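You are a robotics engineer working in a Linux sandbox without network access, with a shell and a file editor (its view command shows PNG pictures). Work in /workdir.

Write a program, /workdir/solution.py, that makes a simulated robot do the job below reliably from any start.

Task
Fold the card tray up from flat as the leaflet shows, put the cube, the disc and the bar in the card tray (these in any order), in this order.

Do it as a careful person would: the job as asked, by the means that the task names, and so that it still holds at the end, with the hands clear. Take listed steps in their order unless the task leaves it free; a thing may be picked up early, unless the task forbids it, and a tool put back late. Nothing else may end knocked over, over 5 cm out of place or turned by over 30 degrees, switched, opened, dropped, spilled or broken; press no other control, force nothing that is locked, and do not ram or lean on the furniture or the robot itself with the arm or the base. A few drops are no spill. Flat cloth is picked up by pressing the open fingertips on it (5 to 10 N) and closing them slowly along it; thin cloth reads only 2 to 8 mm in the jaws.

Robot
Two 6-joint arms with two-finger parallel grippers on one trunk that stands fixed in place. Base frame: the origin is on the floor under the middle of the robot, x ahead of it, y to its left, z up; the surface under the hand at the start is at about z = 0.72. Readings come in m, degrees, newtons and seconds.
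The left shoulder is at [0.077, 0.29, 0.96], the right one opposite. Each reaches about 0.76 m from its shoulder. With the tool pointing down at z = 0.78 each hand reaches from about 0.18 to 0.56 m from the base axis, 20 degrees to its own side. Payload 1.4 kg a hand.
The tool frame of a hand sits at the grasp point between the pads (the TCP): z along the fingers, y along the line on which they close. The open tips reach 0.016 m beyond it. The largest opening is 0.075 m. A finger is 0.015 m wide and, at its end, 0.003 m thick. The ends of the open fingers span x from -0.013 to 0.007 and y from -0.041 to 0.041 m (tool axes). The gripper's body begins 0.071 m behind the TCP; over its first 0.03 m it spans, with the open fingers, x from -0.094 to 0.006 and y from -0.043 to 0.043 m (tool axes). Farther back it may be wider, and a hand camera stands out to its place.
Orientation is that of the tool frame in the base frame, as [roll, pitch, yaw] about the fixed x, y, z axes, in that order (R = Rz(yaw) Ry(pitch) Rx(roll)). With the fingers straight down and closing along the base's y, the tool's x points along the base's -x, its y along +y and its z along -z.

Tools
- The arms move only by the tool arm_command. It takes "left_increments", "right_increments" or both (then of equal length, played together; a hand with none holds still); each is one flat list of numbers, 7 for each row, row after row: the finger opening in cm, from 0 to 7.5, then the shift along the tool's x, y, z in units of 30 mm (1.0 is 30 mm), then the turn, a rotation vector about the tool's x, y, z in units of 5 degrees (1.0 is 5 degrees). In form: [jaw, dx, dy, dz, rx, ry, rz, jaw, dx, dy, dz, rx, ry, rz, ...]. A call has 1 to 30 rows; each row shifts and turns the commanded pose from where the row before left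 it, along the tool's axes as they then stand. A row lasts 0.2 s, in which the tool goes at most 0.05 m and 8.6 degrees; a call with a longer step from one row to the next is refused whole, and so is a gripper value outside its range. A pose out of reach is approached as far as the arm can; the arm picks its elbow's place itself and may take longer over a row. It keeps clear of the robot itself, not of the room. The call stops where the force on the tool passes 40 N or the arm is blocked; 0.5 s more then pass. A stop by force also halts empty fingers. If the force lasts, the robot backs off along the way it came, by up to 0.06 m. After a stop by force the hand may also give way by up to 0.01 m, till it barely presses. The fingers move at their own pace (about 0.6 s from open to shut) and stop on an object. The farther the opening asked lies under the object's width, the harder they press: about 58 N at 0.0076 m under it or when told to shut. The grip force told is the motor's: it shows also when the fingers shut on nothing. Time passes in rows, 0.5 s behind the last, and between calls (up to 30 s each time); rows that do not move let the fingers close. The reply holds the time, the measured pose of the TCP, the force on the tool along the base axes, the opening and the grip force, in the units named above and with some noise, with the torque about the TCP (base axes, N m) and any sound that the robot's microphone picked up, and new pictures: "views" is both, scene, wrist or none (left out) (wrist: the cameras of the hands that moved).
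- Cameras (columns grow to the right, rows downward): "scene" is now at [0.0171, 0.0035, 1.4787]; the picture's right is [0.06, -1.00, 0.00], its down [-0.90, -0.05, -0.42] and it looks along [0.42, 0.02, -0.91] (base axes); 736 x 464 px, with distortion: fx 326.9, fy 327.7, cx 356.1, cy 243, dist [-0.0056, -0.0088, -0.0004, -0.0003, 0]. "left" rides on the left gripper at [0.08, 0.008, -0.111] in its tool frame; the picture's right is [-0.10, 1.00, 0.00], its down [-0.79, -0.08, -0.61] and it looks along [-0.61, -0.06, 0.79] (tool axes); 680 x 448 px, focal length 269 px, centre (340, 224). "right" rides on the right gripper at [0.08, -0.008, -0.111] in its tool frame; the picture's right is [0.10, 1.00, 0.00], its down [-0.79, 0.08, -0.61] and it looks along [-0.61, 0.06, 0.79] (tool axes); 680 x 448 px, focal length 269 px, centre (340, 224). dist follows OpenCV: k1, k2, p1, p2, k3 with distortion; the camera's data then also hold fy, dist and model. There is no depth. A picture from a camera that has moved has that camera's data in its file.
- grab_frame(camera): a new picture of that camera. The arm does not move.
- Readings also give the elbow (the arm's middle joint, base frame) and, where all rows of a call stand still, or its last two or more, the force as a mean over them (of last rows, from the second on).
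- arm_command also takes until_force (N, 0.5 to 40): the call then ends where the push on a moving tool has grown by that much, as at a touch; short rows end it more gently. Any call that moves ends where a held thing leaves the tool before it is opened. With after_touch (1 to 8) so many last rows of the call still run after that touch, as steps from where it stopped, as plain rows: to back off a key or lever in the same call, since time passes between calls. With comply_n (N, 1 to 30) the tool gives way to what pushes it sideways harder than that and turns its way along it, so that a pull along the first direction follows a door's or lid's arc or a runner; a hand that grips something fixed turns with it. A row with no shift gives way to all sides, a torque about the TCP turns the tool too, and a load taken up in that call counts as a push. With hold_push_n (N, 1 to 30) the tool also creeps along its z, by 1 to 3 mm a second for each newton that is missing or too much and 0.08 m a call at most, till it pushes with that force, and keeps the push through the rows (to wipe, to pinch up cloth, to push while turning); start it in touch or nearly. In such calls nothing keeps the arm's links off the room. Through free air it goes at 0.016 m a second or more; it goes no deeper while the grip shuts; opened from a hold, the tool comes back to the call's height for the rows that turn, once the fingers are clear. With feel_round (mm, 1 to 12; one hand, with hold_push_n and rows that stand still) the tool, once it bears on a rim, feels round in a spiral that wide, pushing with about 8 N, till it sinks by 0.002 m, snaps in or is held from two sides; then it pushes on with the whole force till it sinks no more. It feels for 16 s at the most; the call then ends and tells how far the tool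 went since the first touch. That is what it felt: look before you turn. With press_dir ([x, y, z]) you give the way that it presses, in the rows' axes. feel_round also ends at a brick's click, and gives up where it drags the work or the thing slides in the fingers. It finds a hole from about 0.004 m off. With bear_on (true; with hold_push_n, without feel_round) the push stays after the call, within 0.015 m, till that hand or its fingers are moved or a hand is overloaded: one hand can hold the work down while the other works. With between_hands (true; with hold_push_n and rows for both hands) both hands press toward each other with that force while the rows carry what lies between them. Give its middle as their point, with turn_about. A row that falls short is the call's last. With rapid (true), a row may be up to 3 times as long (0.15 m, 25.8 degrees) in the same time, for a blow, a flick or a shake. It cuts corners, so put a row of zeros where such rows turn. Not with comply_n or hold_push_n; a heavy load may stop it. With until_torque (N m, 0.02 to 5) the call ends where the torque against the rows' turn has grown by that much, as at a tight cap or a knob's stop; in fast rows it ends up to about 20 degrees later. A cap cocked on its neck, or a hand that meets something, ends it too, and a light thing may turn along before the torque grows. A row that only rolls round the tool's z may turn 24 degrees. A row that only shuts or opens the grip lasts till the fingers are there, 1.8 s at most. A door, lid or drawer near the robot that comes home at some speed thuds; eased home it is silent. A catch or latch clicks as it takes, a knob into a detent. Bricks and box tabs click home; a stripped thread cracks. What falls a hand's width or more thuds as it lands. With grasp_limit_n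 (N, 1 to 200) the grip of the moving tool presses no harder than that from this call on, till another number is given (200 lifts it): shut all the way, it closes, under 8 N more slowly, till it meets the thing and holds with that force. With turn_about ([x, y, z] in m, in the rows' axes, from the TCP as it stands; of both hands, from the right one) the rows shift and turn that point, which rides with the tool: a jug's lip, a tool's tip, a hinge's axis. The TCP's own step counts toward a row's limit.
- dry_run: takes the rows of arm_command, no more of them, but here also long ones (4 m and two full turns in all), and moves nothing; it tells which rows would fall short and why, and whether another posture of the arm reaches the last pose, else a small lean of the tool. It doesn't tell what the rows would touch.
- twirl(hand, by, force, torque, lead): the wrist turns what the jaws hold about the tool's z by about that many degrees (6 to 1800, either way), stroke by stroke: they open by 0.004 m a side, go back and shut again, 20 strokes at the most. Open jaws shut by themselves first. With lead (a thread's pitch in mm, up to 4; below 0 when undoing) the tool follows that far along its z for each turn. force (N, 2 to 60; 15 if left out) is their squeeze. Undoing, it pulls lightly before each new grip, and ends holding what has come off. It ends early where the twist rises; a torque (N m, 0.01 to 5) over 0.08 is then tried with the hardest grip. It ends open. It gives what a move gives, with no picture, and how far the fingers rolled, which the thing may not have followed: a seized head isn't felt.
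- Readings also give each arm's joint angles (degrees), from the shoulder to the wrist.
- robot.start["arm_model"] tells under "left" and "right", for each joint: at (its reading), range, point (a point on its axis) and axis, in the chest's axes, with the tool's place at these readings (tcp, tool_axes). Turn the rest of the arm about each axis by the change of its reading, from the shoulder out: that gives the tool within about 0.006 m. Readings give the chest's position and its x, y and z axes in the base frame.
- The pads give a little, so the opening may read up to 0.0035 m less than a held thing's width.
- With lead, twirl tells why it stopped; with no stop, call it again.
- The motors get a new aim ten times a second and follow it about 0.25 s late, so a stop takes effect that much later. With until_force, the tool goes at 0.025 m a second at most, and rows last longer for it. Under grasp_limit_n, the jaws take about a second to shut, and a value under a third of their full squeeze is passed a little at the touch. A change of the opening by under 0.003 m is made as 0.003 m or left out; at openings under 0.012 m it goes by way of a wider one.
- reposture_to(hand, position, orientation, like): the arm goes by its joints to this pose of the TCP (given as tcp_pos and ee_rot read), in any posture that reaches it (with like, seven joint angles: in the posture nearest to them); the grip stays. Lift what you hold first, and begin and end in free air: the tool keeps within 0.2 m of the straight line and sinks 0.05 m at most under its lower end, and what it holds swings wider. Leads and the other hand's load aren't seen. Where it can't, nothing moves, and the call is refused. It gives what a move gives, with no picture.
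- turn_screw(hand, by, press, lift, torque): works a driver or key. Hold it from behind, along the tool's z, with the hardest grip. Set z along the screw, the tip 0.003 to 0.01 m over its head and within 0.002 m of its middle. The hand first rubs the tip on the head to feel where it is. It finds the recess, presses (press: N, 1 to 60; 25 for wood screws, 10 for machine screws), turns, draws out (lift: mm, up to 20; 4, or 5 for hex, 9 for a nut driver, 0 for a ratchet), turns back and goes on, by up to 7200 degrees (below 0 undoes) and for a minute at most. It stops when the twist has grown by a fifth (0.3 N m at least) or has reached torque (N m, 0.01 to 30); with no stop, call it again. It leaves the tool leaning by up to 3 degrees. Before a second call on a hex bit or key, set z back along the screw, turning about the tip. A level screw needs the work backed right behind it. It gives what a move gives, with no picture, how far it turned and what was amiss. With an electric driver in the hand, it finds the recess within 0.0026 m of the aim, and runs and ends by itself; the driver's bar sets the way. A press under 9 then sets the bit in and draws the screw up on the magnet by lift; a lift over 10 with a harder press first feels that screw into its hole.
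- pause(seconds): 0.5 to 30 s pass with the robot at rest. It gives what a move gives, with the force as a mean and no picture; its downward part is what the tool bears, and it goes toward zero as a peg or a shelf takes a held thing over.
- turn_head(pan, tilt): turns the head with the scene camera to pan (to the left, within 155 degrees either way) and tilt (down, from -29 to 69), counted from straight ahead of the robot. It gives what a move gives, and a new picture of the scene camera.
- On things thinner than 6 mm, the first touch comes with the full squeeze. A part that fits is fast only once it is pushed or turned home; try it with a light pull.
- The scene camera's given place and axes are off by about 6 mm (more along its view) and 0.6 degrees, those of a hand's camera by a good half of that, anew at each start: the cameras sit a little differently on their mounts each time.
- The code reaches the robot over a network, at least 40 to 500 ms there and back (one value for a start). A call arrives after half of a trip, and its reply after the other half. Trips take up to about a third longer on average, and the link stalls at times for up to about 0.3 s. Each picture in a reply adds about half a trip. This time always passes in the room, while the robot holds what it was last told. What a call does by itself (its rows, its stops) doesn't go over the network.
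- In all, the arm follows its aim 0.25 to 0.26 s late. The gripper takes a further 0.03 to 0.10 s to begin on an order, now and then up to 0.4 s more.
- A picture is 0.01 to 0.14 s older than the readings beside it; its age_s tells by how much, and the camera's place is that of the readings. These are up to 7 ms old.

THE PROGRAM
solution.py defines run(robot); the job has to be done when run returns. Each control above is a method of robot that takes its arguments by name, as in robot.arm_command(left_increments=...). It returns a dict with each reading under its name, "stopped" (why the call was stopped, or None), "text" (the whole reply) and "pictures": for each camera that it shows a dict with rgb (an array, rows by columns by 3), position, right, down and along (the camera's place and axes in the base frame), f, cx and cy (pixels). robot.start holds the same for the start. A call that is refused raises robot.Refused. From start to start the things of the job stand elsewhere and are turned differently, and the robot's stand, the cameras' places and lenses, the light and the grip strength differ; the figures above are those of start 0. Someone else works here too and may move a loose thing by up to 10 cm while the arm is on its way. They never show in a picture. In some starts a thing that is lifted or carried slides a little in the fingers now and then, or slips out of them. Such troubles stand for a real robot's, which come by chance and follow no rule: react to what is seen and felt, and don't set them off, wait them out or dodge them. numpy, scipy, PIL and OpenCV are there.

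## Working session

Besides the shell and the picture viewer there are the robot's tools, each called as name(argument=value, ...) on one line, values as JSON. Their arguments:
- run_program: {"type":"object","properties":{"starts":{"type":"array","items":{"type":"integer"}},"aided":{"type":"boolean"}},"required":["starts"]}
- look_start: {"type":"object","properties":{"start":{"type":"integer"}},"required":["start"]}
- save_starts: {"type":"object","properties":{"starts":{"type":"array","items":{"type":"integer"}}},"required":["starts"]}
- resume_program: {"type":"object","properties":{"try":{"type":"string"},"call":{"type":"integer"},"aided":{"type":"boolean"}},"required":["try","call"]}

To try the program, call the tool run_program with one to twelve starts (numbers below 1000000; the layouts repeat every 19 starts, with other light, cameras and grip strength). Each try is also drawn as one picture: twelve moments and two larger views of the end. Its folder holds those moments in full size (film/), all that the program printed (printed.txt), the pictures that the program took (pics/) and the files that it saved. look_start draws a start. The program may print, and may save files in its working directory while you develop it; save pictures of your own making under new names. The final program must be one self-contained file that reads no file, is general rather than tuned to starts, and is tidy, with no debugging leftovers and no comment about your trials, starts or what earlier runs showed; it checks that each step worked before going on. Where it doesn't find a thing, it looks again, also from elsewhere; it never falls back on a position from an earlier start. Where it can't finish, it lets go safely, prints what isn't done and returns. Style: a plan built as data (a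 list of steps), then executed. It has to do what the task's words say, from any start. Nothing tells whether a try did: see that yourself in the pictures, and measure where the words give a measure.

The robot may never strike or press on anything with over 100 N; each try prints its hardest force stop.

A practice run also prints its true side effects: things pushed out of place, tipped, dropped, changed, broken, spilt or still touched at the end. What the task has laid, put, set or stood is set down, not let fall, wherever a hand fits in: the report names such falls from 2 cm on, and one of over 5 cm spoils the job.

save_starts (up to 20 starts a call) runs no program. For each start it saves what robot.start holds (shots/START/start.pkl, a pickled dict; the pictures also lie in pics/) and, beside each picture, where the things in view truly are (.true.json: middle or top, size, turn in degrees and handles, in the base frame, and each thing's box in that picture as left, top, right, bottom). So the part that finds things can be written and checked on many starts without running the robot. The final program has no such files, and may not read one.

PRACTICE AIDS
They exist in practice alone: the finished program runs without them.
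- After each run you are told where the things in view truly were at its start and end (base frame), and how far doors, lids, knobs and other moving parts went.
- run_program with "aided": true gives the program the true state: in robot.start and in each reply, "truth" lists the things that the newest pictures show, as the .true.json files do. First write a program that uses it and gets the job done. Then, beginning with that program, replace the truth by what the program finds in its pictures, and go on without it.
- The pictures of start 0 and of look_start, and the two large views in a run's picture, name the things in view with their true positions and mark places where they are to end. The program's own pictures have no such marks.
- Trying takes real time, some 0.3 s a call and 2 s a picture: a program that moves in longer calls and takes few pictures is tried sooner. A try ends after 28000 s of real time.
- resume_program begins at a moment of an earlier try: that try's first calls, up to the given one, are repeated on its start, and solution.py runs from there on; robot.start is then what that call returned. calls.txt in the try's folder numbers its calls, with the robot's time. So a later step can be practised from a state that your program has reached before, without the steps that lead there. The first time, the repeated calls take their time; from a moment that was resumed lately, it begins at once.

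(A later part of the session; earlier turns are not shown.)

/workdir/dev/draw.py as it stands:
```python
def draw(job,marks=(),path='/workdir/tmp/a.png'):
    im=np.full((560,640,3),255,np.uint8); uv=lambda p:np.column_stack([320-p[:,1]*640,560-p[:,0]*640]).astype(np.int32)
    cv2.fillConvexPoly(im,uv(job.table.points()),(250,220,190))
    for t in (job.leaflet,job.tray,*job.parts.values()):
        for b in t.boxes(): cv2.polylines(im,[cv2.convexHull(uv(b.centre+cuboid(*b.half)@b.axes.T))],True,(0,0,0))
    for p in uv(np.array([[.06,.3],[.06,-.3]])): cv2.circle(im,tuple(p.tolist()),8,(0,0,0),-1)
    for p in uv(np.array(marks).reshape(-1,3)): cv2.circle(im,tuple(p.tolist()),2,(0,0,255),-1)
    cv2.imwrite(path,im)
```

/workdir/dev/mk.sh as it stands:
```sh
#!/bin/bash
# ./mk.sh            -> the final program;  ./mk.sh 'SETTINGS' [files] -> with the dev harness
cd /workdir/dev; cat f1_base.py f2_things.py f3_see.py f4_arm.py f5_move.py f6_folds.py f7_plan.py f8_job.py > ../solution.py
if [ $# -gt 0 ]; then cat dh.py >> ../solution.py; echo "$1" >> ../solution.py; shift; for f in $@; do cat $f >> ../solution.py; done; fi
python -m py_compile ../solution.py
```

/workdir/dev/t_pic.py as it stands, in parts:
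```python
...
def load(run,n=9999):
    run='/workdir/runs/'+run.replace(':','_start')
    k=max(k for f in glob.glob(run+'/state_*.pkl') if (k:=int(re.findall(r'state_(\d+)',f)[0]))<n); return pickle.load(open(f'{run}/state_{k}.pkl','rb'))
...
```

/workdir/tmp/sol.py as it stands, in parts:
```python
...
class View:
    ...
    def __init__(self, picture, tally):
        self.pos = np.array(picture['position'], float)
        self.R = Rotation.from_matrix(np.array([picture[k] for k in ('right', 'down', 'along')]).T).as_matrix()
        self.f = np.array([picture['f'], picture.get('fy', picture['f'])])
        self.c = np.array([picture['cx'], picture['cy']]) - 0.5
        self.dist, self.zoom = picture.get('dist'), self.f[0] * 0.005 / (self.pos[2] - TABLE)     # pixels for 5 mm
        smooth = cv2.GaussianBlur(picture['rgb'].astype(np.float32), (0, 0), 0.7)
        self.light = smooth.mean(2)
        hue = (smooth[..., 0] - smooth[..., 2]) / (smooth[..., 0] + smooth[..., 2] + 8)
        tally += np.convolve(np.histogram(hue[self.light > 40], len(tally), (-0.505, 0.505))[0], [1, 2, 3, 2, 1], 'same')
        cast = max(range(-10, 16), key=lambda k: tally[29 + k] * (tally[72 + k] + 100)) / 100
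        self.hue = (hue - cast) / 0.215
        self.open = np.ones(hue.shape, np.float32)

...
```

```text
put the disc in the tray: the disc cannot be reached
put the disc in the tray: the disc cannot be reached
put the disc in the tray: the disc cannot be reached
put the disc in the tray: the disc cannot be reached
put the disc in the tray: the disc cannot be reached
put the disc in the tray: the disc cannot be reached
Not done: put the disc in the tray; put the cube in the tray; see that all three lie in the tray

start 106: the program ran to its end; ended at 1724 s after 418 calls; force stops 0; side effects: none; picture: runs/089_start106/film.png
truly, at the start (base frame, m): card tray middle [0.292, -0.041, 0.721], turned -131.0 degrees; cube middle [0.522, 0.078, 0.736], turned 147.0 degrees; card tray inside top [0.295, -0.044, 0.723], turned -131.0 degrees; disc middle [0.678, 0.117, 0.73], turned 105.0 degrees; bar middle [0.479, 0.189, 0.729], turned -76.0 degrees; card tray right outer wall middle [0.209, -0.135, 0.721], turned to 0.0 degrees (shut 90.0, open 0.0); card tray front wall middle [0.226, 0.017, 0.721], turned to 0.0 degrees (shut 90.0, open 0.0); card tray back wall middle [0.358, -0.1, 0.721], turned to 0.0 degrees (shut 90.0, open 0.0); card tray right front ear middle [0.146, -0.075, 0.721], turned to 0.0 degrees (shut 90.0, open 0.0); card tray right wall top middle [0.19, -0.157, 0.721], turned to 0.0 degrees (shut 90.0, open 0.0); card tray left front ear middle [0.308, 0.108, 0.721], turned to 0.0 degrees (shut 90.0, open 0.0); card tray right back ear middle [0.276, -0.19, 0.721], turned to 0.0 degrees (shut 90.0, open 0.0); card tray right inner wall middle [0.17, -0.179, 0.721], turned to 0.0 degrees (shut 90.0, open 0.0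); card tray left outer wall middle [0.375, 0.053, 0.721], turned to 0.0 degrees (shut 90.0, open 0.0); card tray left wall top middle [0.394, 0.075, 0.721], turned to 0.0 degrees (shut 90.0, open 0.0); card tray left inner wall middle [0.414, 0.097, 0.721], turned to 0.0 degrees (shut 90.0, open 0.0)
truly, at the end (base frame, m): card tray middle [0.336, -0.117, 0.722], turned -108.0 degrees; cube middle [0.522, 0.078, 0.736], turned 147.0 degrees; card tray inside top [0.339, -0.118, 0.723], turned -108.0 degrees; disc middle [0.678, 0.117, 0.73], turned 105.0 degrees; bar middle [0.479, 0.189, 0.729], turned -76.0 degrees; card tray right inner wall middle [0.278, -0.292, 0.722], turned to -0.0 degrees (shut 90.0, open 0.0); card tray right front ear middle [0.234, -0.212, 0.746], turned to -7.9 degrees (shut 90.0, open 0.0); card tray right wall top middle [0.287, -0.264, 0.722], turned to 0.7 degrees (shut 90.0, open 0.0); black hose plug middle [0.174, -0.518, 0.727], turned 45.0 degrees; black air hose middle [0.076, -0.421, 0.724]; card tray right outer wall middle [0.297, -0.236, 0.722], turned to -0.0 degrees (shut 90.0, open 0.0); card tray right back ear middle [0.34, -0.218, 0.748], turned to 90.1 degrees (shut 90.0, open 0.0); red hose plug middle [0.148, -0.558, 0.727], turned 45.0 degrees; red air hose middle [0.043, -0.453, 0.724]; yellow hose plug middle [0.115, -0.591, 0.727], turned 45.0 degrees; yellow air hose middle [0.01, -0.486, 0.724]
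truly, parts that move: card tray right outer wall turns from 90 (shut) to 0 (open) degrees: 0 at the start, -0.1 to 2.2 on the way, -0 at the end; card tray front wall turns from 90 (shut) to 0 (open) degrees: 0 at the start, 0 to 144.8 on the way, 86.3 at the end; card tray back wall turns from 90 (shut) to 0 (open) degrees: 0 at the start, 0 to 144.9 on the way, 86.9 at the end; card tray right front ear turns from 90 (shut) to 0 (open) degrees: 0 at the start, -19.1 to 0.1 on the way, -7.9 at the end; card tray right wall top turns from 90 (shut) to 0 (open) degrees: 0 at the start, -0.1 to 0.7 on the way, 0.7 at the end; card tray left front ear turns from 90 (shut) to 0 (open) degrees: 0 at the start, -19.1 to 151.5 on the way, 90.3 at the end; card tray right back ear turns from 90 (shut) to 0 (open) degrees: 0 at the start, -19.2 to 151.7 on the way, 90.1 at the end; card tray right inner wall turns from 90 (shut) to 0 (open) degrees: 0 at the start, -0.1 to 0 on the way, -0 at the end
swing the ears in: there is no room to go on
swing the ears in: there is no room to go on
swing the ears in: there is no room to go on
swing the ears in: there is no room to go on
swing the ears in: there is no room to go on
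swing the ears in: there is no room to go on
swing the ears in: there is no room to go on
swing the ears in: there is no room to go on
swing the ears in: there is no room to go on
swing the ears in: there is no room to go on
swing the ears in: there is no room to go on
swing the ears in: there is no room to go on
swing the ears in: there is no room to go on
swing the ears in: there is no room to go on
swing the ears in: there is no room to go on
swing the ears in: there is no room to go on
Not done: swing the ears in; roll the ends over and lock their tabs; put the bar in the tray; put the disc in the tray; put the cube in the tray; see that all three lie in the tray

start 107: the program ran to its end; ended at 1432 s after 495 calls; force stops 1, the hardest at 47 N; side effects: none; picture: runs/089_start107/film.png
truly, at the start (base frame, m): card tray middle [0.323, -0.147, 0.721], turned -164.0 degrees; cube middle [0.542, 0.105, 0.736], turned 125.0 degrees; card tray inside top [0.324, -0.151, 0.723], turned -164.0 degrees; disc middle [0.644, -0.122, 0.73], turned 100.0 degrees; bar middle [0.735, -0.018, 0.729], turned -149.0 degrees; card tray front wall middle [0.299, -0.062, 0.721], turned to 0.0 degrees (shut 90.0, open 0.0); card tray back wall middle [0.347, -0.232, 0.721], turned to 0.0 degrees (shut 90.0, open 0.0); card tray left front ear middle [0.417, -0.03, 0.721], turned to 0.0 degrees (shut 90.0, open 0.0); card tray right back ear middle [0.229, -0.263, 0.721], turned to 0.0 degrees (shut 90.0, open 0.0); card tray right front ear middle [0.182, -0.096, 0.721], turned to 0.0 degrees (shut 90.0, open 0.0); card tray left back ear middle [0.464, -0.197, 0.721], turned to 0.0 degrees (shut 90.0, open 0.0); card tray right outer wall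 middle [0.203, -0.181, 0.721], turned to 0.0 degrees (shut 90.0, open 0.0); card tray left outer wall middle [0.443, -0.113, 0.721], turned to 0.0 degrees (shut 90.0, open 0.0); card tray right wall top middle [0.174, -0.189, 0.721], turned to 0.0 degrees (shut 90.0, open 0.0); card tray left wall top middle [0.472, -0.105, 0.721], turned to 0.0 degrees (shut 90.0, open 0.0); card tray right inner wall middle [0.146, -0.197, 0.721], turned to 0.0 degrees (shut 90.0, open 0.0)
truly, at the end (base frame, m): card tray middle [0.352, -0.127, 0.721], turned -94.0 degrees; cube middle [0.356, -0.076, 0.739], turned 116.0 degrees; card tray inside top [0.356, -0.128, 0.723], turned -94.0 degrees; disc middle [0.349, -0.176, 0.733], turned 47.0 degrees; bar middle [0.353, -0.128, 0.732], turned -94.0 degrees; card tray right wall top middle [0.344, -0.222, 0.774], turned to 92.2 degrees (shut 90.0, open 0.0); card tray right front ear middle [0.31, -0.219, 0.747], turned to 89.5 degrees (shut 90.0, open 0.0); card tray right outer wall middle [0.344, -0.225, 0.748], turned to 89.5 degrees (shut 90.0, open 0.0); card tray right inner wall middle [0.345, -0.218, 0.748], turned to 87.0 degrees (shut 90.0, open 0.0); card tray right back ear middle [0.379, -0.225, 0.747], turned to 89.5 degrees (shut 90.0, open 0.0); black air hose middle [0.076, -0.491, 0.724]; black hose plug middle [0.174, -0.589, 0.727], turned 45.0 degrees; card tray front wall middle [0.291, -0.122, 0.748], turned to 90.0 degrees (shut 90.0, open 0.0); red air hose middle [0.043, -0.524, 0.724]; red hose plug middle [0.148, -0.629, 0.727], turned 45.0 degrees; card tray back wall middle [0.413, -0.132, 0.748], turned to 89.4 degrees (shut 90.0, open 0.0)
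truly, parts that move: card tray front wall turns from 90 (shut) to 0 (open) degrees: 0 at the start, 0 to 145.3 on the way, 90 at the end; card tray back wall turns from 90 (shut) to 0 (open) degrees: 0 at the start, 0 to 143.9 on the way, 89.4 at the end; card tray left front ear turns from 90 (shut) to 0 (open) degrees: 0 at the start, -20.4 to 152.2 on the way, 89.5 at the end; card tray right back ear turns from 90 (shut) to 0 (open) degrees: 0 at the start, -16.6 to 151.4 on the way, 89.5 at the end; card tray right front ear turns from 90 (shut) to 0 (open) degrees: 0 at the start, -20.4 to 152.3 on the way, 89.5 at the end; card tray left back ear turns from 90 (shut) to 0 (open) degrees: 0 at the start, -16.6 to 151.3 on the way, 89.5 at the end; card tray right outer wall turns from 90 (shut) to 0 (open) degrees: 0 at the start, -0.2 to 90.5 on the way, 89.5 at the end; card tray left outer wall turns from 90 (shut) to 0 (open) degrees: 0 at the start, -0.1 to 90.5 on the way, 89.5 at the end
crease the long walls square: the right arm was held up: stopped in row 18 (right hand): the force on the tool passed its limit at 47 N (the readings are from after the stop); the commanded pose is now the measured one
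The tray is folded and holds the three parts.

start 108: the program ran to its end; ended at 1450 s after 515 calls; force stops 0; side effects: none; picture: runs/089_start108/film.png
truly, at the start (base frame, m): card tray middle [0.358, -0.118, 0.721], turned -133.0 degrees; cube middle [0.568, 0.022, 0.736], turned -164.0 degrees; card tray inside top [0.361, -0.121, 0.723], turned -133.0 degrees; disc middle [0.504, 0.112, 0.73], turned -119.0 degrees; bar middle [0.638, 0.109, 0.729], turned -79.0 degrees; card tray back wall middle [0.423, -0.178, 0.721], turned to 0.0 degrees (shut 90.0, open 0.0); card tray left front ear middle [0.377, 0.03, 0.721], turned to 0.0 degrees (shut 90.0, open 0.0); card tray right back ear middle [0.339, -0.267, 0.721], turned to 0.0 degrees (shut 90.0, open 0.0); card tray right outer wall middle [0.273, -0.21, 0.721], turned to 0.0 degrees (shut 90.0, open 0.0); card tray right wall top middle [0.253, -0.232, 0.721], turned to 0.0 degrees (shut 90.0, open 0.0); card tray front wall middle [0.293, -0.059, 0.721], turned to 0.0 degrees (shut 90.0, open 0.0); leaflet middle [0.599, -0.303, 0.853], turned -138.0 degrees; card tray right inner wall middle [0.233, -0.254, 0.721], turned to 0.0 degrees (shut 90.0, open 0.0); card tray left outer wall middle [0.443, -0.026, 0.721], turned to 0.0 degrees (shut 90.0, open 0.0); card tray left back ear middle [0.505, -0.087, 0.721], turned to 0.0 degrees (shut 90.0, open 0.0); card tray left wall top middle [0.463, -0.005, 0.721], turned to 0.0 degrees (shut 90.0, open 0.0)
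truly, at the end (base frame, m): card tray middle [0.383, -0.098, 0.721], turned -89.0 degrees; cube middle [0.382, -0.14, 0.739], turned -148.0 degrees; card tray inside top [0.387, -0.098, 0.723], turned -89.0 degrees; disc middle [0.394, -0.048, 0.733], turned -112.0 degrees; bar middle [0.382, -0.098, 0.732], turned -89.0 degrees; black air hose middle [0.111, -0.456, 0.724]; black hose plug middle [0.21, -0.553, 0.727], turned 45.0 degrees; red air hose middle [0.078, -0.489, 0.724]; card tray right wall top middle [0.386, -0.194, 0.774], turned to 92.1 degrees (shut 90.0, open 0.0); card tray right front ear middle [0.352, -0.194, 0.746], turned to 89.5 degrees (shut 90.0, open 0.0); card tray right outer wall middle [0.386, -0.197, 0.748], turned to 89.5 degrees (shut 90.0, open 0.0); red hose plug middle [0.183, -0.594, 0.727], turned 45.0 degrees; card tray right inner wall middle [0.386, -0.19, 0.748], turned to 87.1 degrees (shut 90.0, open 0.0); yellow air hose middle [0.046, -0.521, 0.724]; yellow hose plug middle [0.15, -0.627, 0.727], turned 45.0 degrees; card tray left wall top middle [0.381, -0.003, 0.774], turned to 92.6 degrees (shut 90.0, open 0.0)
truly, parts that move: card tray back wall turns from 90 (shut) to 0 (open) degrees: 0 at the start, 0 to 144.7 on the way, 89.4 at the end; card tray left front ear turns from 90 (shut) to 0 (open) degrees: 0 at the start, -18.9 to 151.5 on the way, 89.5 at the end; card tray right back ear turns from 90 (shut) to 0 (open) degrees: 0 at the start, -18.7 to 151.8 on the way, 89.5 at the end; card tray right outer wall turns from 90 (shut) to 0 (open) degrees: 0 at the start, -0.1 to 90.5 on the way, 89.5 at the end; card tray right wall top turns from 90 (shut) to 0 (open) degrees: 0 at the start, -0.1 to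 93.8 on the way, 92.1 at the end; card tray front wall turns from 90 (shut) to 0 (open) degrees: 0 at the start, 0 to 144.8 on the way, 90.6 at the end; card tray right inner wall turns from 90 (shut) to 0 (open) degrees: 0 at the start, 0 to 111 on the way, 87.1 at the end; card tray left outer wall turns from 90 (shut) to 0 (open) degrees: 0 at the start, -0.1 to 90.5 on the way, 89.5 at the end
The tray is folded and holds the three parts.

start 109: the program ran to its end; ended at 1660 s after 575 calls; force stops 0; side effects: none; picture: runs/089_start109/film.png
truly, at the start (base frame, m): card tray middle [0.396, -0.134, 0.721], turned -122.0 degrees; cube middle [0.381, 0.068, 0.736], turned 3.0 degrees; card tray inside top [0.4, -0.136, 0.723], turned -122.0 degrees; disc middle [0.646, 0.028, 0.73], turned -162.0 degrees; bar middle [0.619, -0.156, 0.729], turned -52.0 degrees; card tray right outer wall middle [0.331, -0.24, 0.721], turned to 0.0 degrees (shut 90.0, open 0.0); card tray left front ear middle [0.387, 0.016, 0.721], turned to 0.0 degrees (shut 90.0, open 0.0); card tray right wall top middle [0.315, -0.265, 0.721], turned to 0.0 degrees (shut 90.0, open 0.0); card tray right front ear middle [0.258, -0.192, 0.721], turned to 0.0 degrees (shut 90.0, open 0.0); card tray front wall middle [0.322, -0.087, 0.721], turned to 0.0 degrees (shut 90.0, open 0.0); card tray right back ear middle [0.406, -0.283, 0.721], turned to 0.0 degrees (shut 90.0, open 0.0); card tray back wall middle [0.471, -0.18, 0.721], turned to 0.0 degrees (shut 90.0, open 0.0); card tray right inner wall middle [0.299, -0.29, 0.721], turned to 0.0 degrees (shut 90.0, open 0.0); card tray left wall top middle [0.478, -0.002, 0.721], turned to 0.0 degrees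 (shut 90.0, open 0.0); card tray left outer wall middle [0.462, -0.028, 0.721], turned to 0.0 degrees (shut 90.0, open 0.0); card tray left inner wall middle [0.494, 0.023, 0.721], turned to 0.0 degrees (shut 90.0, open 0.0)
truly, at the end (base frame, m): card tray middle [0.489, -0.045, 0.721], turned -87.0 degrees; cube middle [0.485, 0.003, 0.739], turned 4.0 degrees; card tray inside top [0.493, -0.045, 0.723], turned -87.0 degrees; disc middle [0.486, -0.091, 0.733], turned -155.0 degrees; bar middle [0.488, -0.049, 0.732], turned -72.0 degrees; black hose plug middle [0.139, -0.553, 0.727], turned 45.0 degrees; black air hose middle [0.04, -0.456, 0.724]; red hose plug middle [0.113, -0.594, 0.727], turned 45.0 degrees; yellow hose plug middle [0.08, -0.627, 0.727], turned 45.0 degrees; card tray left wall top middle [0.485, 0.05, 0.774], turned to 92.5 degrees (shut 90.0, open 0.0); card tray left outer wall middle [0.484, 0.053, 0.748], turned to 89.5 degrees (shut 90.0, open 0.0); card tray left inner wall middle [0.485, 0.046, 0.748], turned to 86.7 degrees (shut 90.0, open 0.0); leaflet middle [0.597, -0.377, 0.853], turned -138.0 degrees; card tray right wall top middle [0.494, -0.14, 0.774], turned to 92.4 degrees (shut 90.0, open 0.0); card tray right outer wall middle [0.494, -0.144, 0.748], turned to 89.5 degrees (shut 90.0, open 0.0); card tray right inner wall middle [0.494, -0.137, 0.748], turned to 86.8 degrees (shut 90.0, open 0.0)
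truly, parts that move: card tray right outer wall turns from 90 (shut) to 0 (open) degrees: 0 at the start, -0.1 to 90.5 on the way, 89.5 at the end; card tray left front ear turns from 90 (shut) to 0 (open) degrees: 0 at the start, -18.3 to 151.6 on the way, 89.5 at the end; card tray right wall top turns from 90 (shut) to 0 (open) degrees: 0 at the start, 0 to 93.9 on the way, 92.4 at the end; card tray right front ear turns from 90 (shut) to 0 (open) degrees: 0 at the start, -18.3 to 152.5 on the way, 89.5 at the end; card tray front wall turns from 90 (shut) to 0 (open) degrees: 0 at the start, 0 to 144.5 on the way, 90.6 at the end; card tray right back ear turns from 90 (shut) to 0 (open) degrees: 0 at the start, -16.1 to 151.1 on the way, 89.5 at the end; card tray back wall turns from 90 (shut) to 0 (open) degrees: 0 at the start, 0 to 143.7 on the way, 89.4 at the end; card tray right inner wall turns from 90 (shut) to 0 (open) degrees: 0 at the start, 0 to 112 on the way, 86.8 at the end
The tray is folded and holds the three parts.
```

```bash
cd /workdir; ls runs/089_start105 runs/089_start105/pics | head -40; ls runs/089_start105/pics | tail -50; tail -90 runs/089_start105/calls.txt | cut -c1-200
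```

```text
runs/089_start105:
calls.txt
film
film.png
pics
printed.txt
solution.py

runs/089_start105/pics:
000_left.json
000_left.png
000_right.json
000_right.png
000_scene.json
000_scene.png
007_scene.json
007_scene.png
008_scene.json
008_scene.png
009_scene.json
009_scene.png
012_right.json
012_right.png
014_right.json
014_right.png
017_right.json
017_right.png
020_right.json
020_right.png
023_right.json
023_right.png
025_right.json
025_right.png
028_right.json
028_right.png
030_right.json
030_right.png
034_left.json
034_left.png
037_left.json
596_scene.json
596_scene.png
597_scene.json
597_scene.png
598_scene.json
598_scene.png
599_scene.json
599_scene.png
600_scene.json
600_scene.png
601_scene.json
601_scene.png
602_scene.json
602_scene.png
603_scene.json
603_scene.png
604_scene.json
604_scene.png
605_scene.json
605_scene.png
606_scene.json
606_scene.png
607_scene.json
607_scene.png
608_scene.json
608_scene.png
609_scene.json
609_scene.png
610_scene.json
610_scene.png
611_scene.json
611_scene.png
612_scene.json
612_scene.png
613_scene.json
613_scene.png
614_scene.json
614_scene.png
615_scene.json
615_scene.png
616_scene.json
616_scene.png
617_scene.json
617_scene.png
618_scene.json
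618_scene.png
619_scene.json
619_scene.png
620_scene.json
620_scene.png
483 1545.3 s arm_command
484 1552.4 s arm_command
485 1557.5 s arm_command
486 1568.5 s pause
487 1573.7 s arm_command
488 1575.7 s pause
489 1579.0 s arm_command
490 1580.7 s arm_command
491 1582.2 s arm_command
492 1583.8 s arm_command
493 1586.1 s arm_command
494 1587.9 s arm_command
495 1590.2 s arm_command
496 1591.3 s arm_command
497 1592.9 s arm_command
498 1595.3 s arm_command
499 1599.2 s arm_command
500 1603.4 s arm_command
501 1603.8 s grab_frame
502 1608.1 s arm_command
503 1608.7 s grab_frame
504 1615.6 s arm_command
505 1616.0 s grab_frame
506 1619.2 s arm_command
507 1620.7 s arm_command
508 1622.2 s arm_command
509 1624.6 s arm_command
510 1631.6 s arm_command
511 1633.1 s arm_command
512 1633.5 s grab_frame
513 1636.7 s arm_command
514 1639.2 s arm_command
515 1643.7 s arm_command
516 1644.1 s grab_frame
517 1653.5 s arm_command
518 1653.9 s grab_frame
519 1657.0 s arm_command
520 1658.6 s arm_command
521 1660.9 s arm_command
522 1662.6 s arm_command
523 1665.0 s arm_command
524 1667.7 s arm_command
525 1669.6 s arm_command
526 1671.5 s arm_command
527 1675.3 s arm_command
528 1675.7 s grab_frame
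529 1685.2 s arm_command
530 1685.6 s grab_frame
531 1688.7 s arm_command
532 1690.2 s arm_command
533 1691.8 s arm_command
534 1694.1 s arm_command
535 1696.1 s arm_command
536 1699.2 s arm_command
537 1703.5 s arm_command
538 1703.9 s grab_frame
539 1713.1 s arm_command
540 1713.5 s grab_frame
541 1716.5 s arm_command
542 1718.0 s arm_command
543 1719.6 s arm_command
544 1722.1 s arm_command
545 1724.0 s arm_command
546 1727.1 s arm_command
547 1732.2 s arm_command
548 1732.6 s grab_frame
549 1745.5 s turn_head
550 1746.1 s grab_frame
551 1748.1 s grab_frame
552 1759.9 s turn_head
553 1760.5 s grab_frame
554 1762.6 s grab_frame
555 1773.9 s turn_head
556 1774.5 s grab_frame
557 1776.6 s grab_frame
558 1788.2 s turn_head
559 1788.8 s grab_frame
560 1790.7 s grab_frame
561 1802.1 s turn_head
562 1802.7 s grab_frame
563 1804.6 s grab_frame
564 1815.8 s turn_head
565 1816.4 s grab_frame
566 1818.4 s grab_frame
567 1829.5 s turn_head
568 1830.2 s grab_frame
569 1832.2 s grab_frame
570 1843.7 s turn_head
571 1844.3 s grab_frame
572 1846.3 s grab_frame
```

View /workdir/runs/089_start105/film.png

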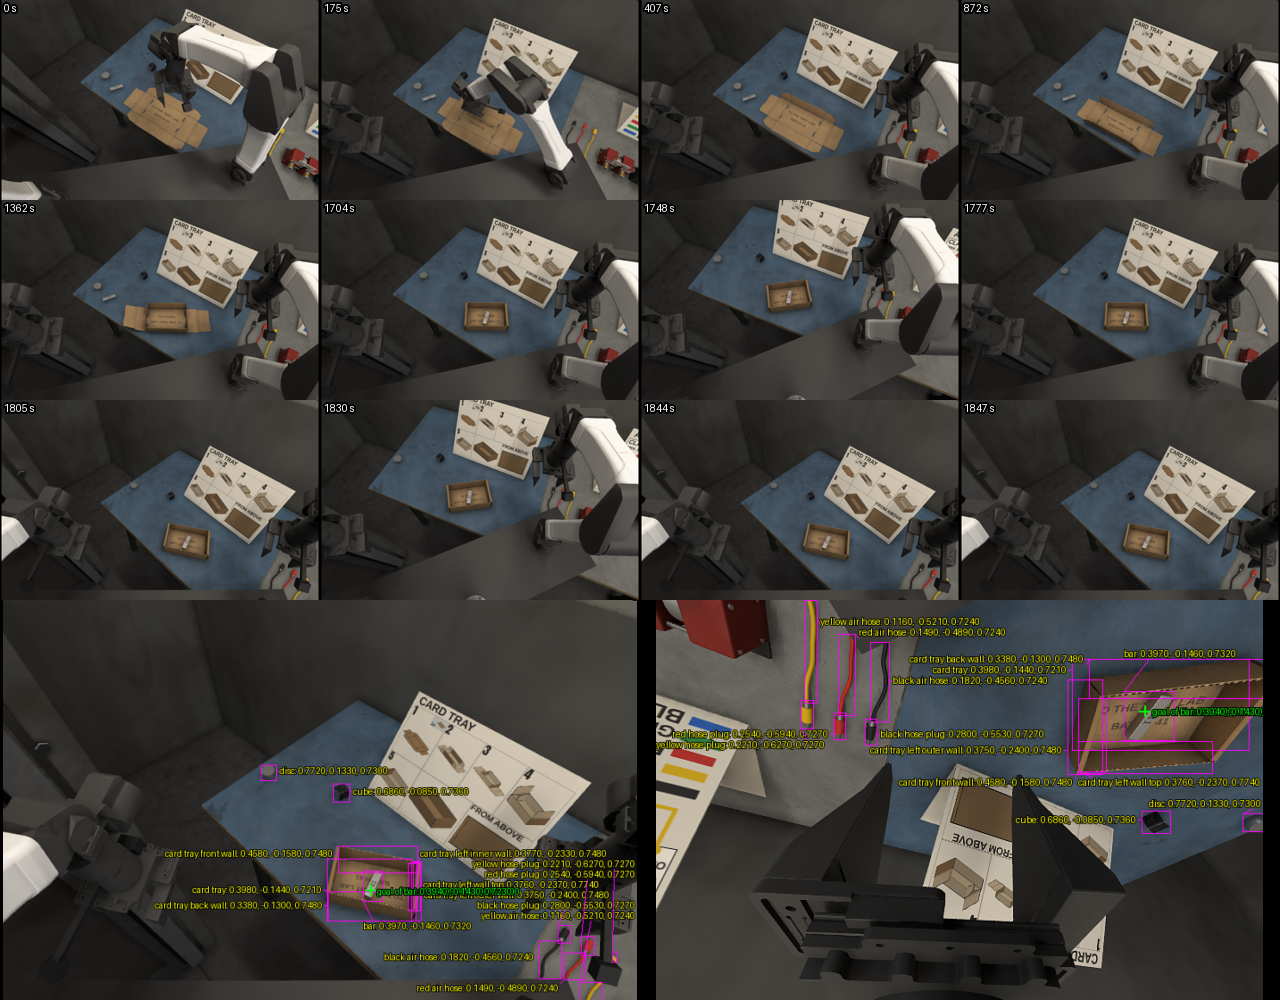

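```bash
cd /workdir; ls runs/089_start105/pics/*.png | tail -42 | head -26 | xargs -n1 basename | tr '\n' ' '; cat dev/t_pic.py; cat dev/dh.py; cat dev/lg.py
```

```text
464_right.png 502_left.png 504_scene.png 506_right.png 513_right.png 515_scene.png 517_left.png 549_right.png 551_scene.png 553_left.png 560_left.png 564_scene.png 566_left.png 576_scene.png 578_left.png 586_scene.png 588_left.png 596_scene.png 597_scene.png 598_scene.png 599_scene.png 600_scene.png 601_scene.png 602_scene.png 603_scene.png 604_scene.png """dev: view(run, n) -> the View of call n, with calibration and hidden arms; load(run, n) -> state"""
import sys,pickle,json,glob,re,os,numpy as np
exec(''.join(open(f'/workdir/dev/{f}.py').read() for f in 'f1_base f2_things f3_see f4_arm f5_move f6_folds f7_plan f8_job'.split()))
np.set_printoptions(precision=1,suppress=True,linewidth=200)
def load(run,n=9999):
    run='/workdir/runs/'+run.replace(':','_start')
    k=max(k for f in glob.glob(run+'/state_*.pkl') if (k:=int(re.findall(r'state_(\d+)',f)[0]))<n); return pickle.load(open(f'{run}/state_{k}.pkl','rb'))
def views(run):
    d=load(run); run='/workdir/runs/'+run.replace(':','_start'); arms={}
    for h,v in zip(HANDS,d['arms']): arms[h]=Arm(d['start'],h); arms[h].__dict__.update(v)
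    head=Head(); head.__dict__.update(d['head'])
    G=pickle.load(open(run+'/log.pkl','rb')); F=sorted(glob.glob(run+'/pics/*.png'),key=lambda f:int(f.split('/')[-1].split('_')[0])); F=F[-sum(bool(g[3].get('pictures')) for g in G):]; k=-1; last={}; out={}
    for n,name,kw,o in G:
        last={**last,**o}
        if not o.get('pictures'): continue
        k+=1
        def make(c=kw.get('camera','scene'),f=F[k],last=last):
            for a in arms.values(): a.read(last)
            pic=json.load(open(f[:-3]+'json')); pic['rgb']=cv2.imread(f)[...,::-1]; v=(head if c=='scene' else arms[c]).view(pic); v.hide_shelf(); v.rgb=pic['rgb']; v.truth={t['name']:t for t in last.get('truth',[])}
            for a in arms.values(): v.hide(a.balls(a.q,a.width),RADII+.003)
            return v
        make.camera=kw.get('camera','scene'); out[n]=make
    return out
def paint(v,things,image=None,r=None,z=3):
    im=np.clip(v.rgb[...,::-1]*1.5,0,255).astype(np.uint8).copy() if image is None else cv2.cvtColor(((image+1)*127).astype(np.uint8),cv2.COLOR_GRAY2BGR)
    x,y=v.project(things[0].frame.origin+UP*.01).astype(int) if r else (0,0)
    if r: im=cv2.getRectSubPix(im,(2*r,2*r),(float(x)-.5,float(y)-.5))
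    im=cv2.resize(im,None,fx=z,fy=z,interpolation=cv2.INTER_CUBIC)
    for th,col in zip(things,((0,255,0),(0,0,255),(255,128,0))):
        uv=(v.project(th.points())-((x-r,y-r) if r else 0)+.5)*z
        for h in v.outline(th)[1]: cv2.polylines(im,[uv[h].astype(np.int32)],True,col,1)
    return im
exec(open('/workdir/dev/draw.py').read())
def job_at(run,n=9999):
    d=load(run,n)
    class R: start=d['start']
    job=Job(R)
    for a,v in zip(job.hands.arms,d['arms']): a.__dict__.update(v)
    job.table,job.tray,job.leaflet=Table(d['table']),Tray(*d['tray']).marked(*d['marks']),Leaflet(d['leaflet'])
    job.parts={k:k(d['parts'][k.name]) for k in PARTS if k.name in d['parts']}; job.placed={k for k in PARTS if k.name in d['placed']}; job.d=d
    return job


# ======================================================================== dev harness
import pickle, time, traceback, os
np.set_printoptions(precision=1, suppress=True, linewidth=200)
RESUME, UNTIL, ACTS, VERBOSE = None, 99, 999, False
class Halt(Exception): pass
say, TRACE, SUMMARY = print, open('trace.txt', 'w'), []
def print(*a):
    say(*a, file=TRACE, flush=True); s = ' '.join(map(str, a))
    if any(s.startswith(p.aim + ':') for p in PLAN): SUMMARY.append(f"{JOB.hands.robot.n}:{s.split()[0]}:{s.split(': ', 1)[1][4:44]}")
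    elif s.startswith(('UNDONE', 'halt', 'Traceback')) or 'File' in s: SUMMARY.append(s)
class Spy:
    def __init__(s, robot, state):
        s.r, s.Refused, s.log = robot, robot.Refused, []
        s.start = state['start'] if state else dict(robot.start)
        s.n, s.known = (state['n'], state['known']) if state else (0, {})
        s.t = robot.start['time_s']; s.note(robot.start)
    def note(s, o):
        if o.get('pictures') and 'truth' in o: s.known.update({t['name']: t for t in o['truth']})
        s.t = o.get('time_s', s.t)
    def __getattr__(s, name):
        def f(**kw):
            if VERBOSE and name == 'arm_command': kw['views'] = VERBOSE
            o = getattr(s.r, name)(**kw); s.n += 1; s.note(o)
            s.log.append((s.n, name, kw, {k: bool(v) if k == 'pictures' else v for k, v in o.items()}))
            for line in o['text'].split('\n'):
                if not line.startswith(('left_', 'right_', 'chest', 'head', 'time', 'left joints', 'right joints', 'truth', 'stops so far')) and line.strip() not in ('', 'taken'): print(f'   [{s.n}]', line[:150])
            return o
        return f
def short(c): return c[0][0] + ''.join('+' if k > 0 else '-' for k in c[1:])
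def true_angles(job):
    K = job.hands.robot.known
    if 'card tray' not in K: return {}
    f = 1 if abs(wrap(K['card tray']['yaw'] - job.tray.frame.yaw)) < 90 else -1
    E, S = {f: 'right', -f: 'left'}, {f: 'back', -f: 'front'}
    name = lambda c: f'{S[c[1]]} wall' if c[0] == 'wall' else f'{E[c[1]]} {S[c[2]]} ear' if c[0] == 'ear' else E[c[1]] + {'outer': ' outer wall', 'top': ' wall top', 'inner': ' inner wall'}[c[0]]
    return {c: K.get('card tray ' + name(c), {'now': np.nan})['now'] for c in Tray.CREASES}
def report(job):
    if not job.tray: return ''
    K, T, t = job.hands.robot.known, true_angles(job), job.tray
    s = f'({t.frame.pose[0]:.3f},{t.frame.pose[1]:.3f},{wrap(t.frame.yaw):.0f})'
    if T: s += f" err {(t.frame.pose[:2] - K['card tray']['centre'][:2]) * 1000} {wrap(t.frame.yaw - K['card tray']['yaw'], 180):.0f}"
    old = getattr(job, 'shown', {}); job.shown = {c: (a, T.get(c, a)) for c, a in t.angles.items()}
    for c, (a, b) in reversed(job.shown.items()):
        if max(abs(a - old.get(c, (0, 0))[0]), abs(b - old.get(c, (0, 0))[1])) > 2.5: s += f' {short(c)} {a:.0f}' + (f'/{b:.0f}' if T else '')
        else: job.shown[c] = old.get(c, (0, 0))
    return s
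def parts_report(job):
    K = job.hands.robot.known
    return ' '.join(f"{k.name}{'*' * (k in job.placed)} " + (f"{(p.frame.pose[:2] - K[k.name]['centre'][:2]) * 1000}{wrap(p.frame.yaw - K[k.name]['yaw'] - 90, k.period):.0f}" if k.name in K else str(p.frame.pose * (1000, 1000, 1))) for k, p in job.parts.items())
def save_state(job):
    spy = job.hands.robot
    d = dict(start=spy.start, n=spy.n, known=spy.known, head=dict(job.hands.cameras['scene'].__dict__),
             arms=[{k: v for k, v in a.__dict__.items() if k not in ('chain', 'neighbour')} for a in job.hands.arms],
             table=job.table and job.table.points()[:, :2], tray=job.tray and (job.tray.frame.pose, job.tray.angles), marks=job.tray and job.tray.marks, leaflet=job.leaflet and job.leaflet.frame.pose,
             parts={k.name: p.frame.pose for k, p in job.parts.items()}, placed=[k.name for k in job.placed],
             rest={k: v for k, v in job.__dict__.items() if k not in ('hands', 'arms', 'table', 'tray', 'leaflet', 'parts', 'placed', 'head_poses', 'shown')})
    pickle.dump(d, open(f'state_{spy.n}.pkl', 'wb'))
def load_state(job, d):
    job.hands.cameras['scene'].__dict__.update(d['head'])
    for a, v in zip(job.hands.arms, d['arms']): a.__dict__.update(v)
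    if d['tray']: job.table, job.tray, job.leaflet = Table(d['table']), Tray(*d['tray']), Leaflet(d['leaflet'])
    if d['tray']: job.tray = job.tray.marked(*d.get('marks', d['rest'].get('marks', ())))
    job.parts = {k: k(d['parts'][k.name]) for k in PARTS if k.name in d['parts']}; job.placed = {k for k in PARTS if k.name in d['placed']}
    job.__dict__.update({k: v for k, v in d['rest'].items() if k != 'clicks' or 'marks' in d['rest'] or 'marks' in d})
def pack(view): return {k: v.astype(np.float16) if k in ('hue', 'light', 'open') else v for k, v in view.__dict__.items()}
_fit_tray, _follow, FITS, NOTES = fit_tray, Hands.follow, [], []
def fit_tray(views, tray, outcomes, span, yaws):
    out = _fit_tray(views, tray, outcomes, span, yaws); NOTES.append(f'q{out[1]:.2f}')
    pickle.dump(dict(views=[pack(v) for v in views], tray=(tray.frame.pose, tray.angles), marks=tray.marks, outcomes=outcomes, span=span, yaws=yaws,
                     out=(out[0].frame.pose, out[0].angles, out[1]), truth=JOB.tray and true_angles(JOB), known=JOB.hands.robot.known), open(f'fit_{JOB.hands.robot.n}.pkl', 'wb'))
    return out
def follow(self, arm, frame, stops):
    if len(stops) > 1:
        R = stops[0].R
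        NOTES.append(f'{arm.hand[0]}{len(stops)}@{self.robot.n}')
    _follow(self, arm, frame, stops)
Hands.follow = follow
def wrapped(step):
    def act(job):
        global ACTS
        if ACTS <= 0: raise Halt
        ACTS -= 1
        try: step.act(job)
        finally:
            print(f"{job.hands.robot.n} t{job.hands.robot.t:.0f} {step.aim.split()[0]} {' '.join(NOTES)} {report(job)} {parts_report(job) if step.aim.split()[0] in ('put', 'find', 'learn') else ''}"); NOTES.clear()
            if not job.away(): save_state(job)
    return replace(step, act=act)
def run(robot):
    global JOB
    state = RESUME and pickle.load(open('/workdir/runs/' + RESUME, 'rb'))
    if state: open('resumed.txt', 'w').write(RESUME)
    spy = Spy(robot, state); JOB = job = Job(spy)
    if state: load_state(job, state); report(job) if job.tray else 0
    try:
        if 'experiment' in globals(): return experiment(job)
        undone = carry_out(job, [wrapped(s) for s in PLAN[state['step'] if state and 'step' in state else FIRST:UNTIL]])
        print('UNDONE', [s.aim for s in undone][:1], 'clicks', {k: len(v) for k, v in job.clicks.items() if v})
    except Halt: print('halt')
    except Exception: print(traceback.format_exc()[-900:])
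    finally: pickle.dump(spy.log, open('log.pkl', 'wb')); say(' | '.join(SUMMARY)[-700:], f'calls {spy.n} t {spy.t:.0f}')
FIRST = 0
"""dev: python lg.py RUN a b  -> readings of calls a..b in the tray frame of the last state before a"""
import os,sys,pickle,glob,re,numpy as np
exec(''.join(open(f'/workdir/dev/{f}.py').read() for f in 'f1_base f2_things f3_see f4_arm'.split()))
np.set_printoptions(precision=1,suppress=True,linewidth=200)
run=glob.glob(f'/workdir/runs/{sys.argv[1]}'.replace(':','_start')+('' if ':' in sys.argv[1] else '*'))[0]; a,b=int(sys.argv[2]),int(sys.argv[3])
if len(sys.argv)>4: sf='/workdir/runs/'+sys.argv[4]
else:
    k=max([n for f in glob.glob(run+'/state_*.pkl') if (n:=int(re.findall(r'state_(\d+)',f)[0]))<a],default=None)
    sf=f'{run}/state_{k}.pkl' if k is not None else '/workdir/runs/'+open(run+'/resumed.txt').read()
d=pickle.load(open(sf,'rb')); arms={}
for h,v in zip(HANDS,d['arms']): arms[h]=Arm(d['start'],h); arms[h].__dict__.update(v)
F=Frame(d['tray'][0])
def ang(R):
    R=F.R.T@R@np.diag([-1,1,-1]); h,t,r=Rotation.from_matrix(R).as_euler('ZYX',degrees=True); return f'h{h:.0f} t{-t:.0f} r{r:.0f}'
hs=[]
for n,name,kw,o in pickle.load(open(run+'/log.pkl','rb')):
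    if not a<=n<=b or 'left_tcp_pos' not in o: continue
    hs=[h for h in HANDS if f'{h}_increments' in kw] or (hs if name=='pause' else [])
    for h in hs:
        arm=arms[h]; arm.read(o); p,R=arm.tip(arm.q); rows=np.reshape(kw.get(f'{h}_increments',[0]*7),(-1,7))
        T=' '.join(f"{''.join(w[0] for w in t['name'].split()[2:])}={t['now']:.0f}" for t in o.get('truth',[]) if abs(t.get("now",0))>2 and (not os.environ.get("ONLY") or re.search(os.environ["ONLY"],t["name"]))) if o.get('pictures') else ''
        print(n,h[0],len(rows) if name!='pause' else 'P',f'tip {F.local(p)} {ang(R)} F {F.R.T@o[h+"_ft_force"]} jaw {rows[-1,0]*10:.0f}/{arm.width:.1f} g{o[h+"_grip_force"]:.0f}',T,o['stopped'] or '')
```

```bash
cd /workdir; cat > dev/crops.py <<'E'
"""dev: python crops.py RUN out.png r z name[:x,y,z] ...  -> crops of the run's pictures around a world point"""
import sys,json,cv2,numpy as np
run='/workdir/runs/'+sys.argv[1].replace(':','_start')+'/pics/'; r,z=int(sys.argv[3]),float(sys.argv[4]); ims=[]; P=None
for a in sys.argv[5:]:
    n,*p=a.split(':'); P=np.array(eval(p[0])) if p else P
    c=json.load(open(run+n+'.json')); im=cv2.imread(run+n+'.png'); d=P-c['position']
    u=c['cx']+c['f']*(d@c['right'])/(d@c['along']); v=c['cy']+c['f']*(d@c['down'])/(d@c['along'])
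    k=r if 'scene' not in n else r//2
    im=cv2.resize(cv2.getRectSubPix(im,(2*k,2*k),(float(u),float(v))),(int(2*r*z),)*2,interpolation=cv2.INTER_CUBIC)
    im=np.clip(im*1.5,0,255).astype(np.uint8); cv2.putText(im,n,(3,14),0,.5,(0,255,255),1); cv2.drawMarker(im,(int(r*z),)*2,(0,0,255),0,8); ims.append(im)
w=4
while len(ims)%w: ims.append(0*ims[0])
cv2.imwrite(sys.argv[2],np.vstack([np.hstack(ims[i:i+w]) for i in range(0,len(ims),w)]))
E
python dev/crops.py 089:105 /workdir/dev/o1.png 130 1.2 564_scene:0.667,0.176,0.73 566_left 576_scene 578_left 586_scene 588_left 596_scene
```

```text
(no output)
```

View /workdir/dev/o1.png

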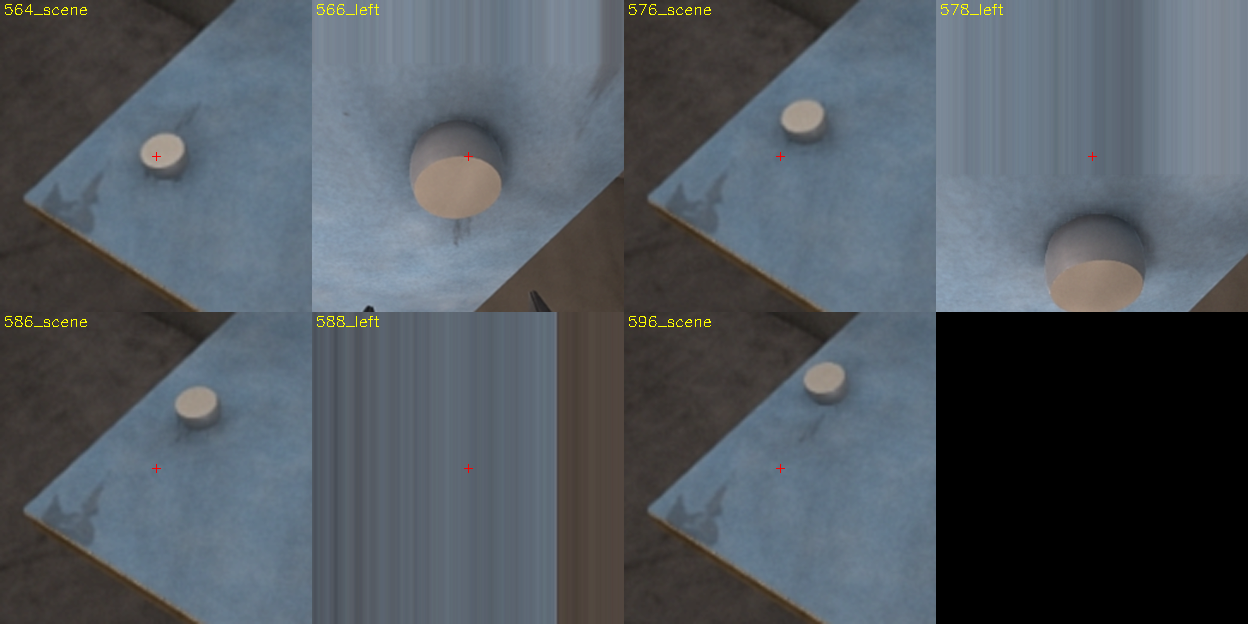

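```bash
cd /workdir/dev; cp ../solution.py bak/solution_089.py; ./mk.sh 'FIRST=0'
```

```text
(no output)
```

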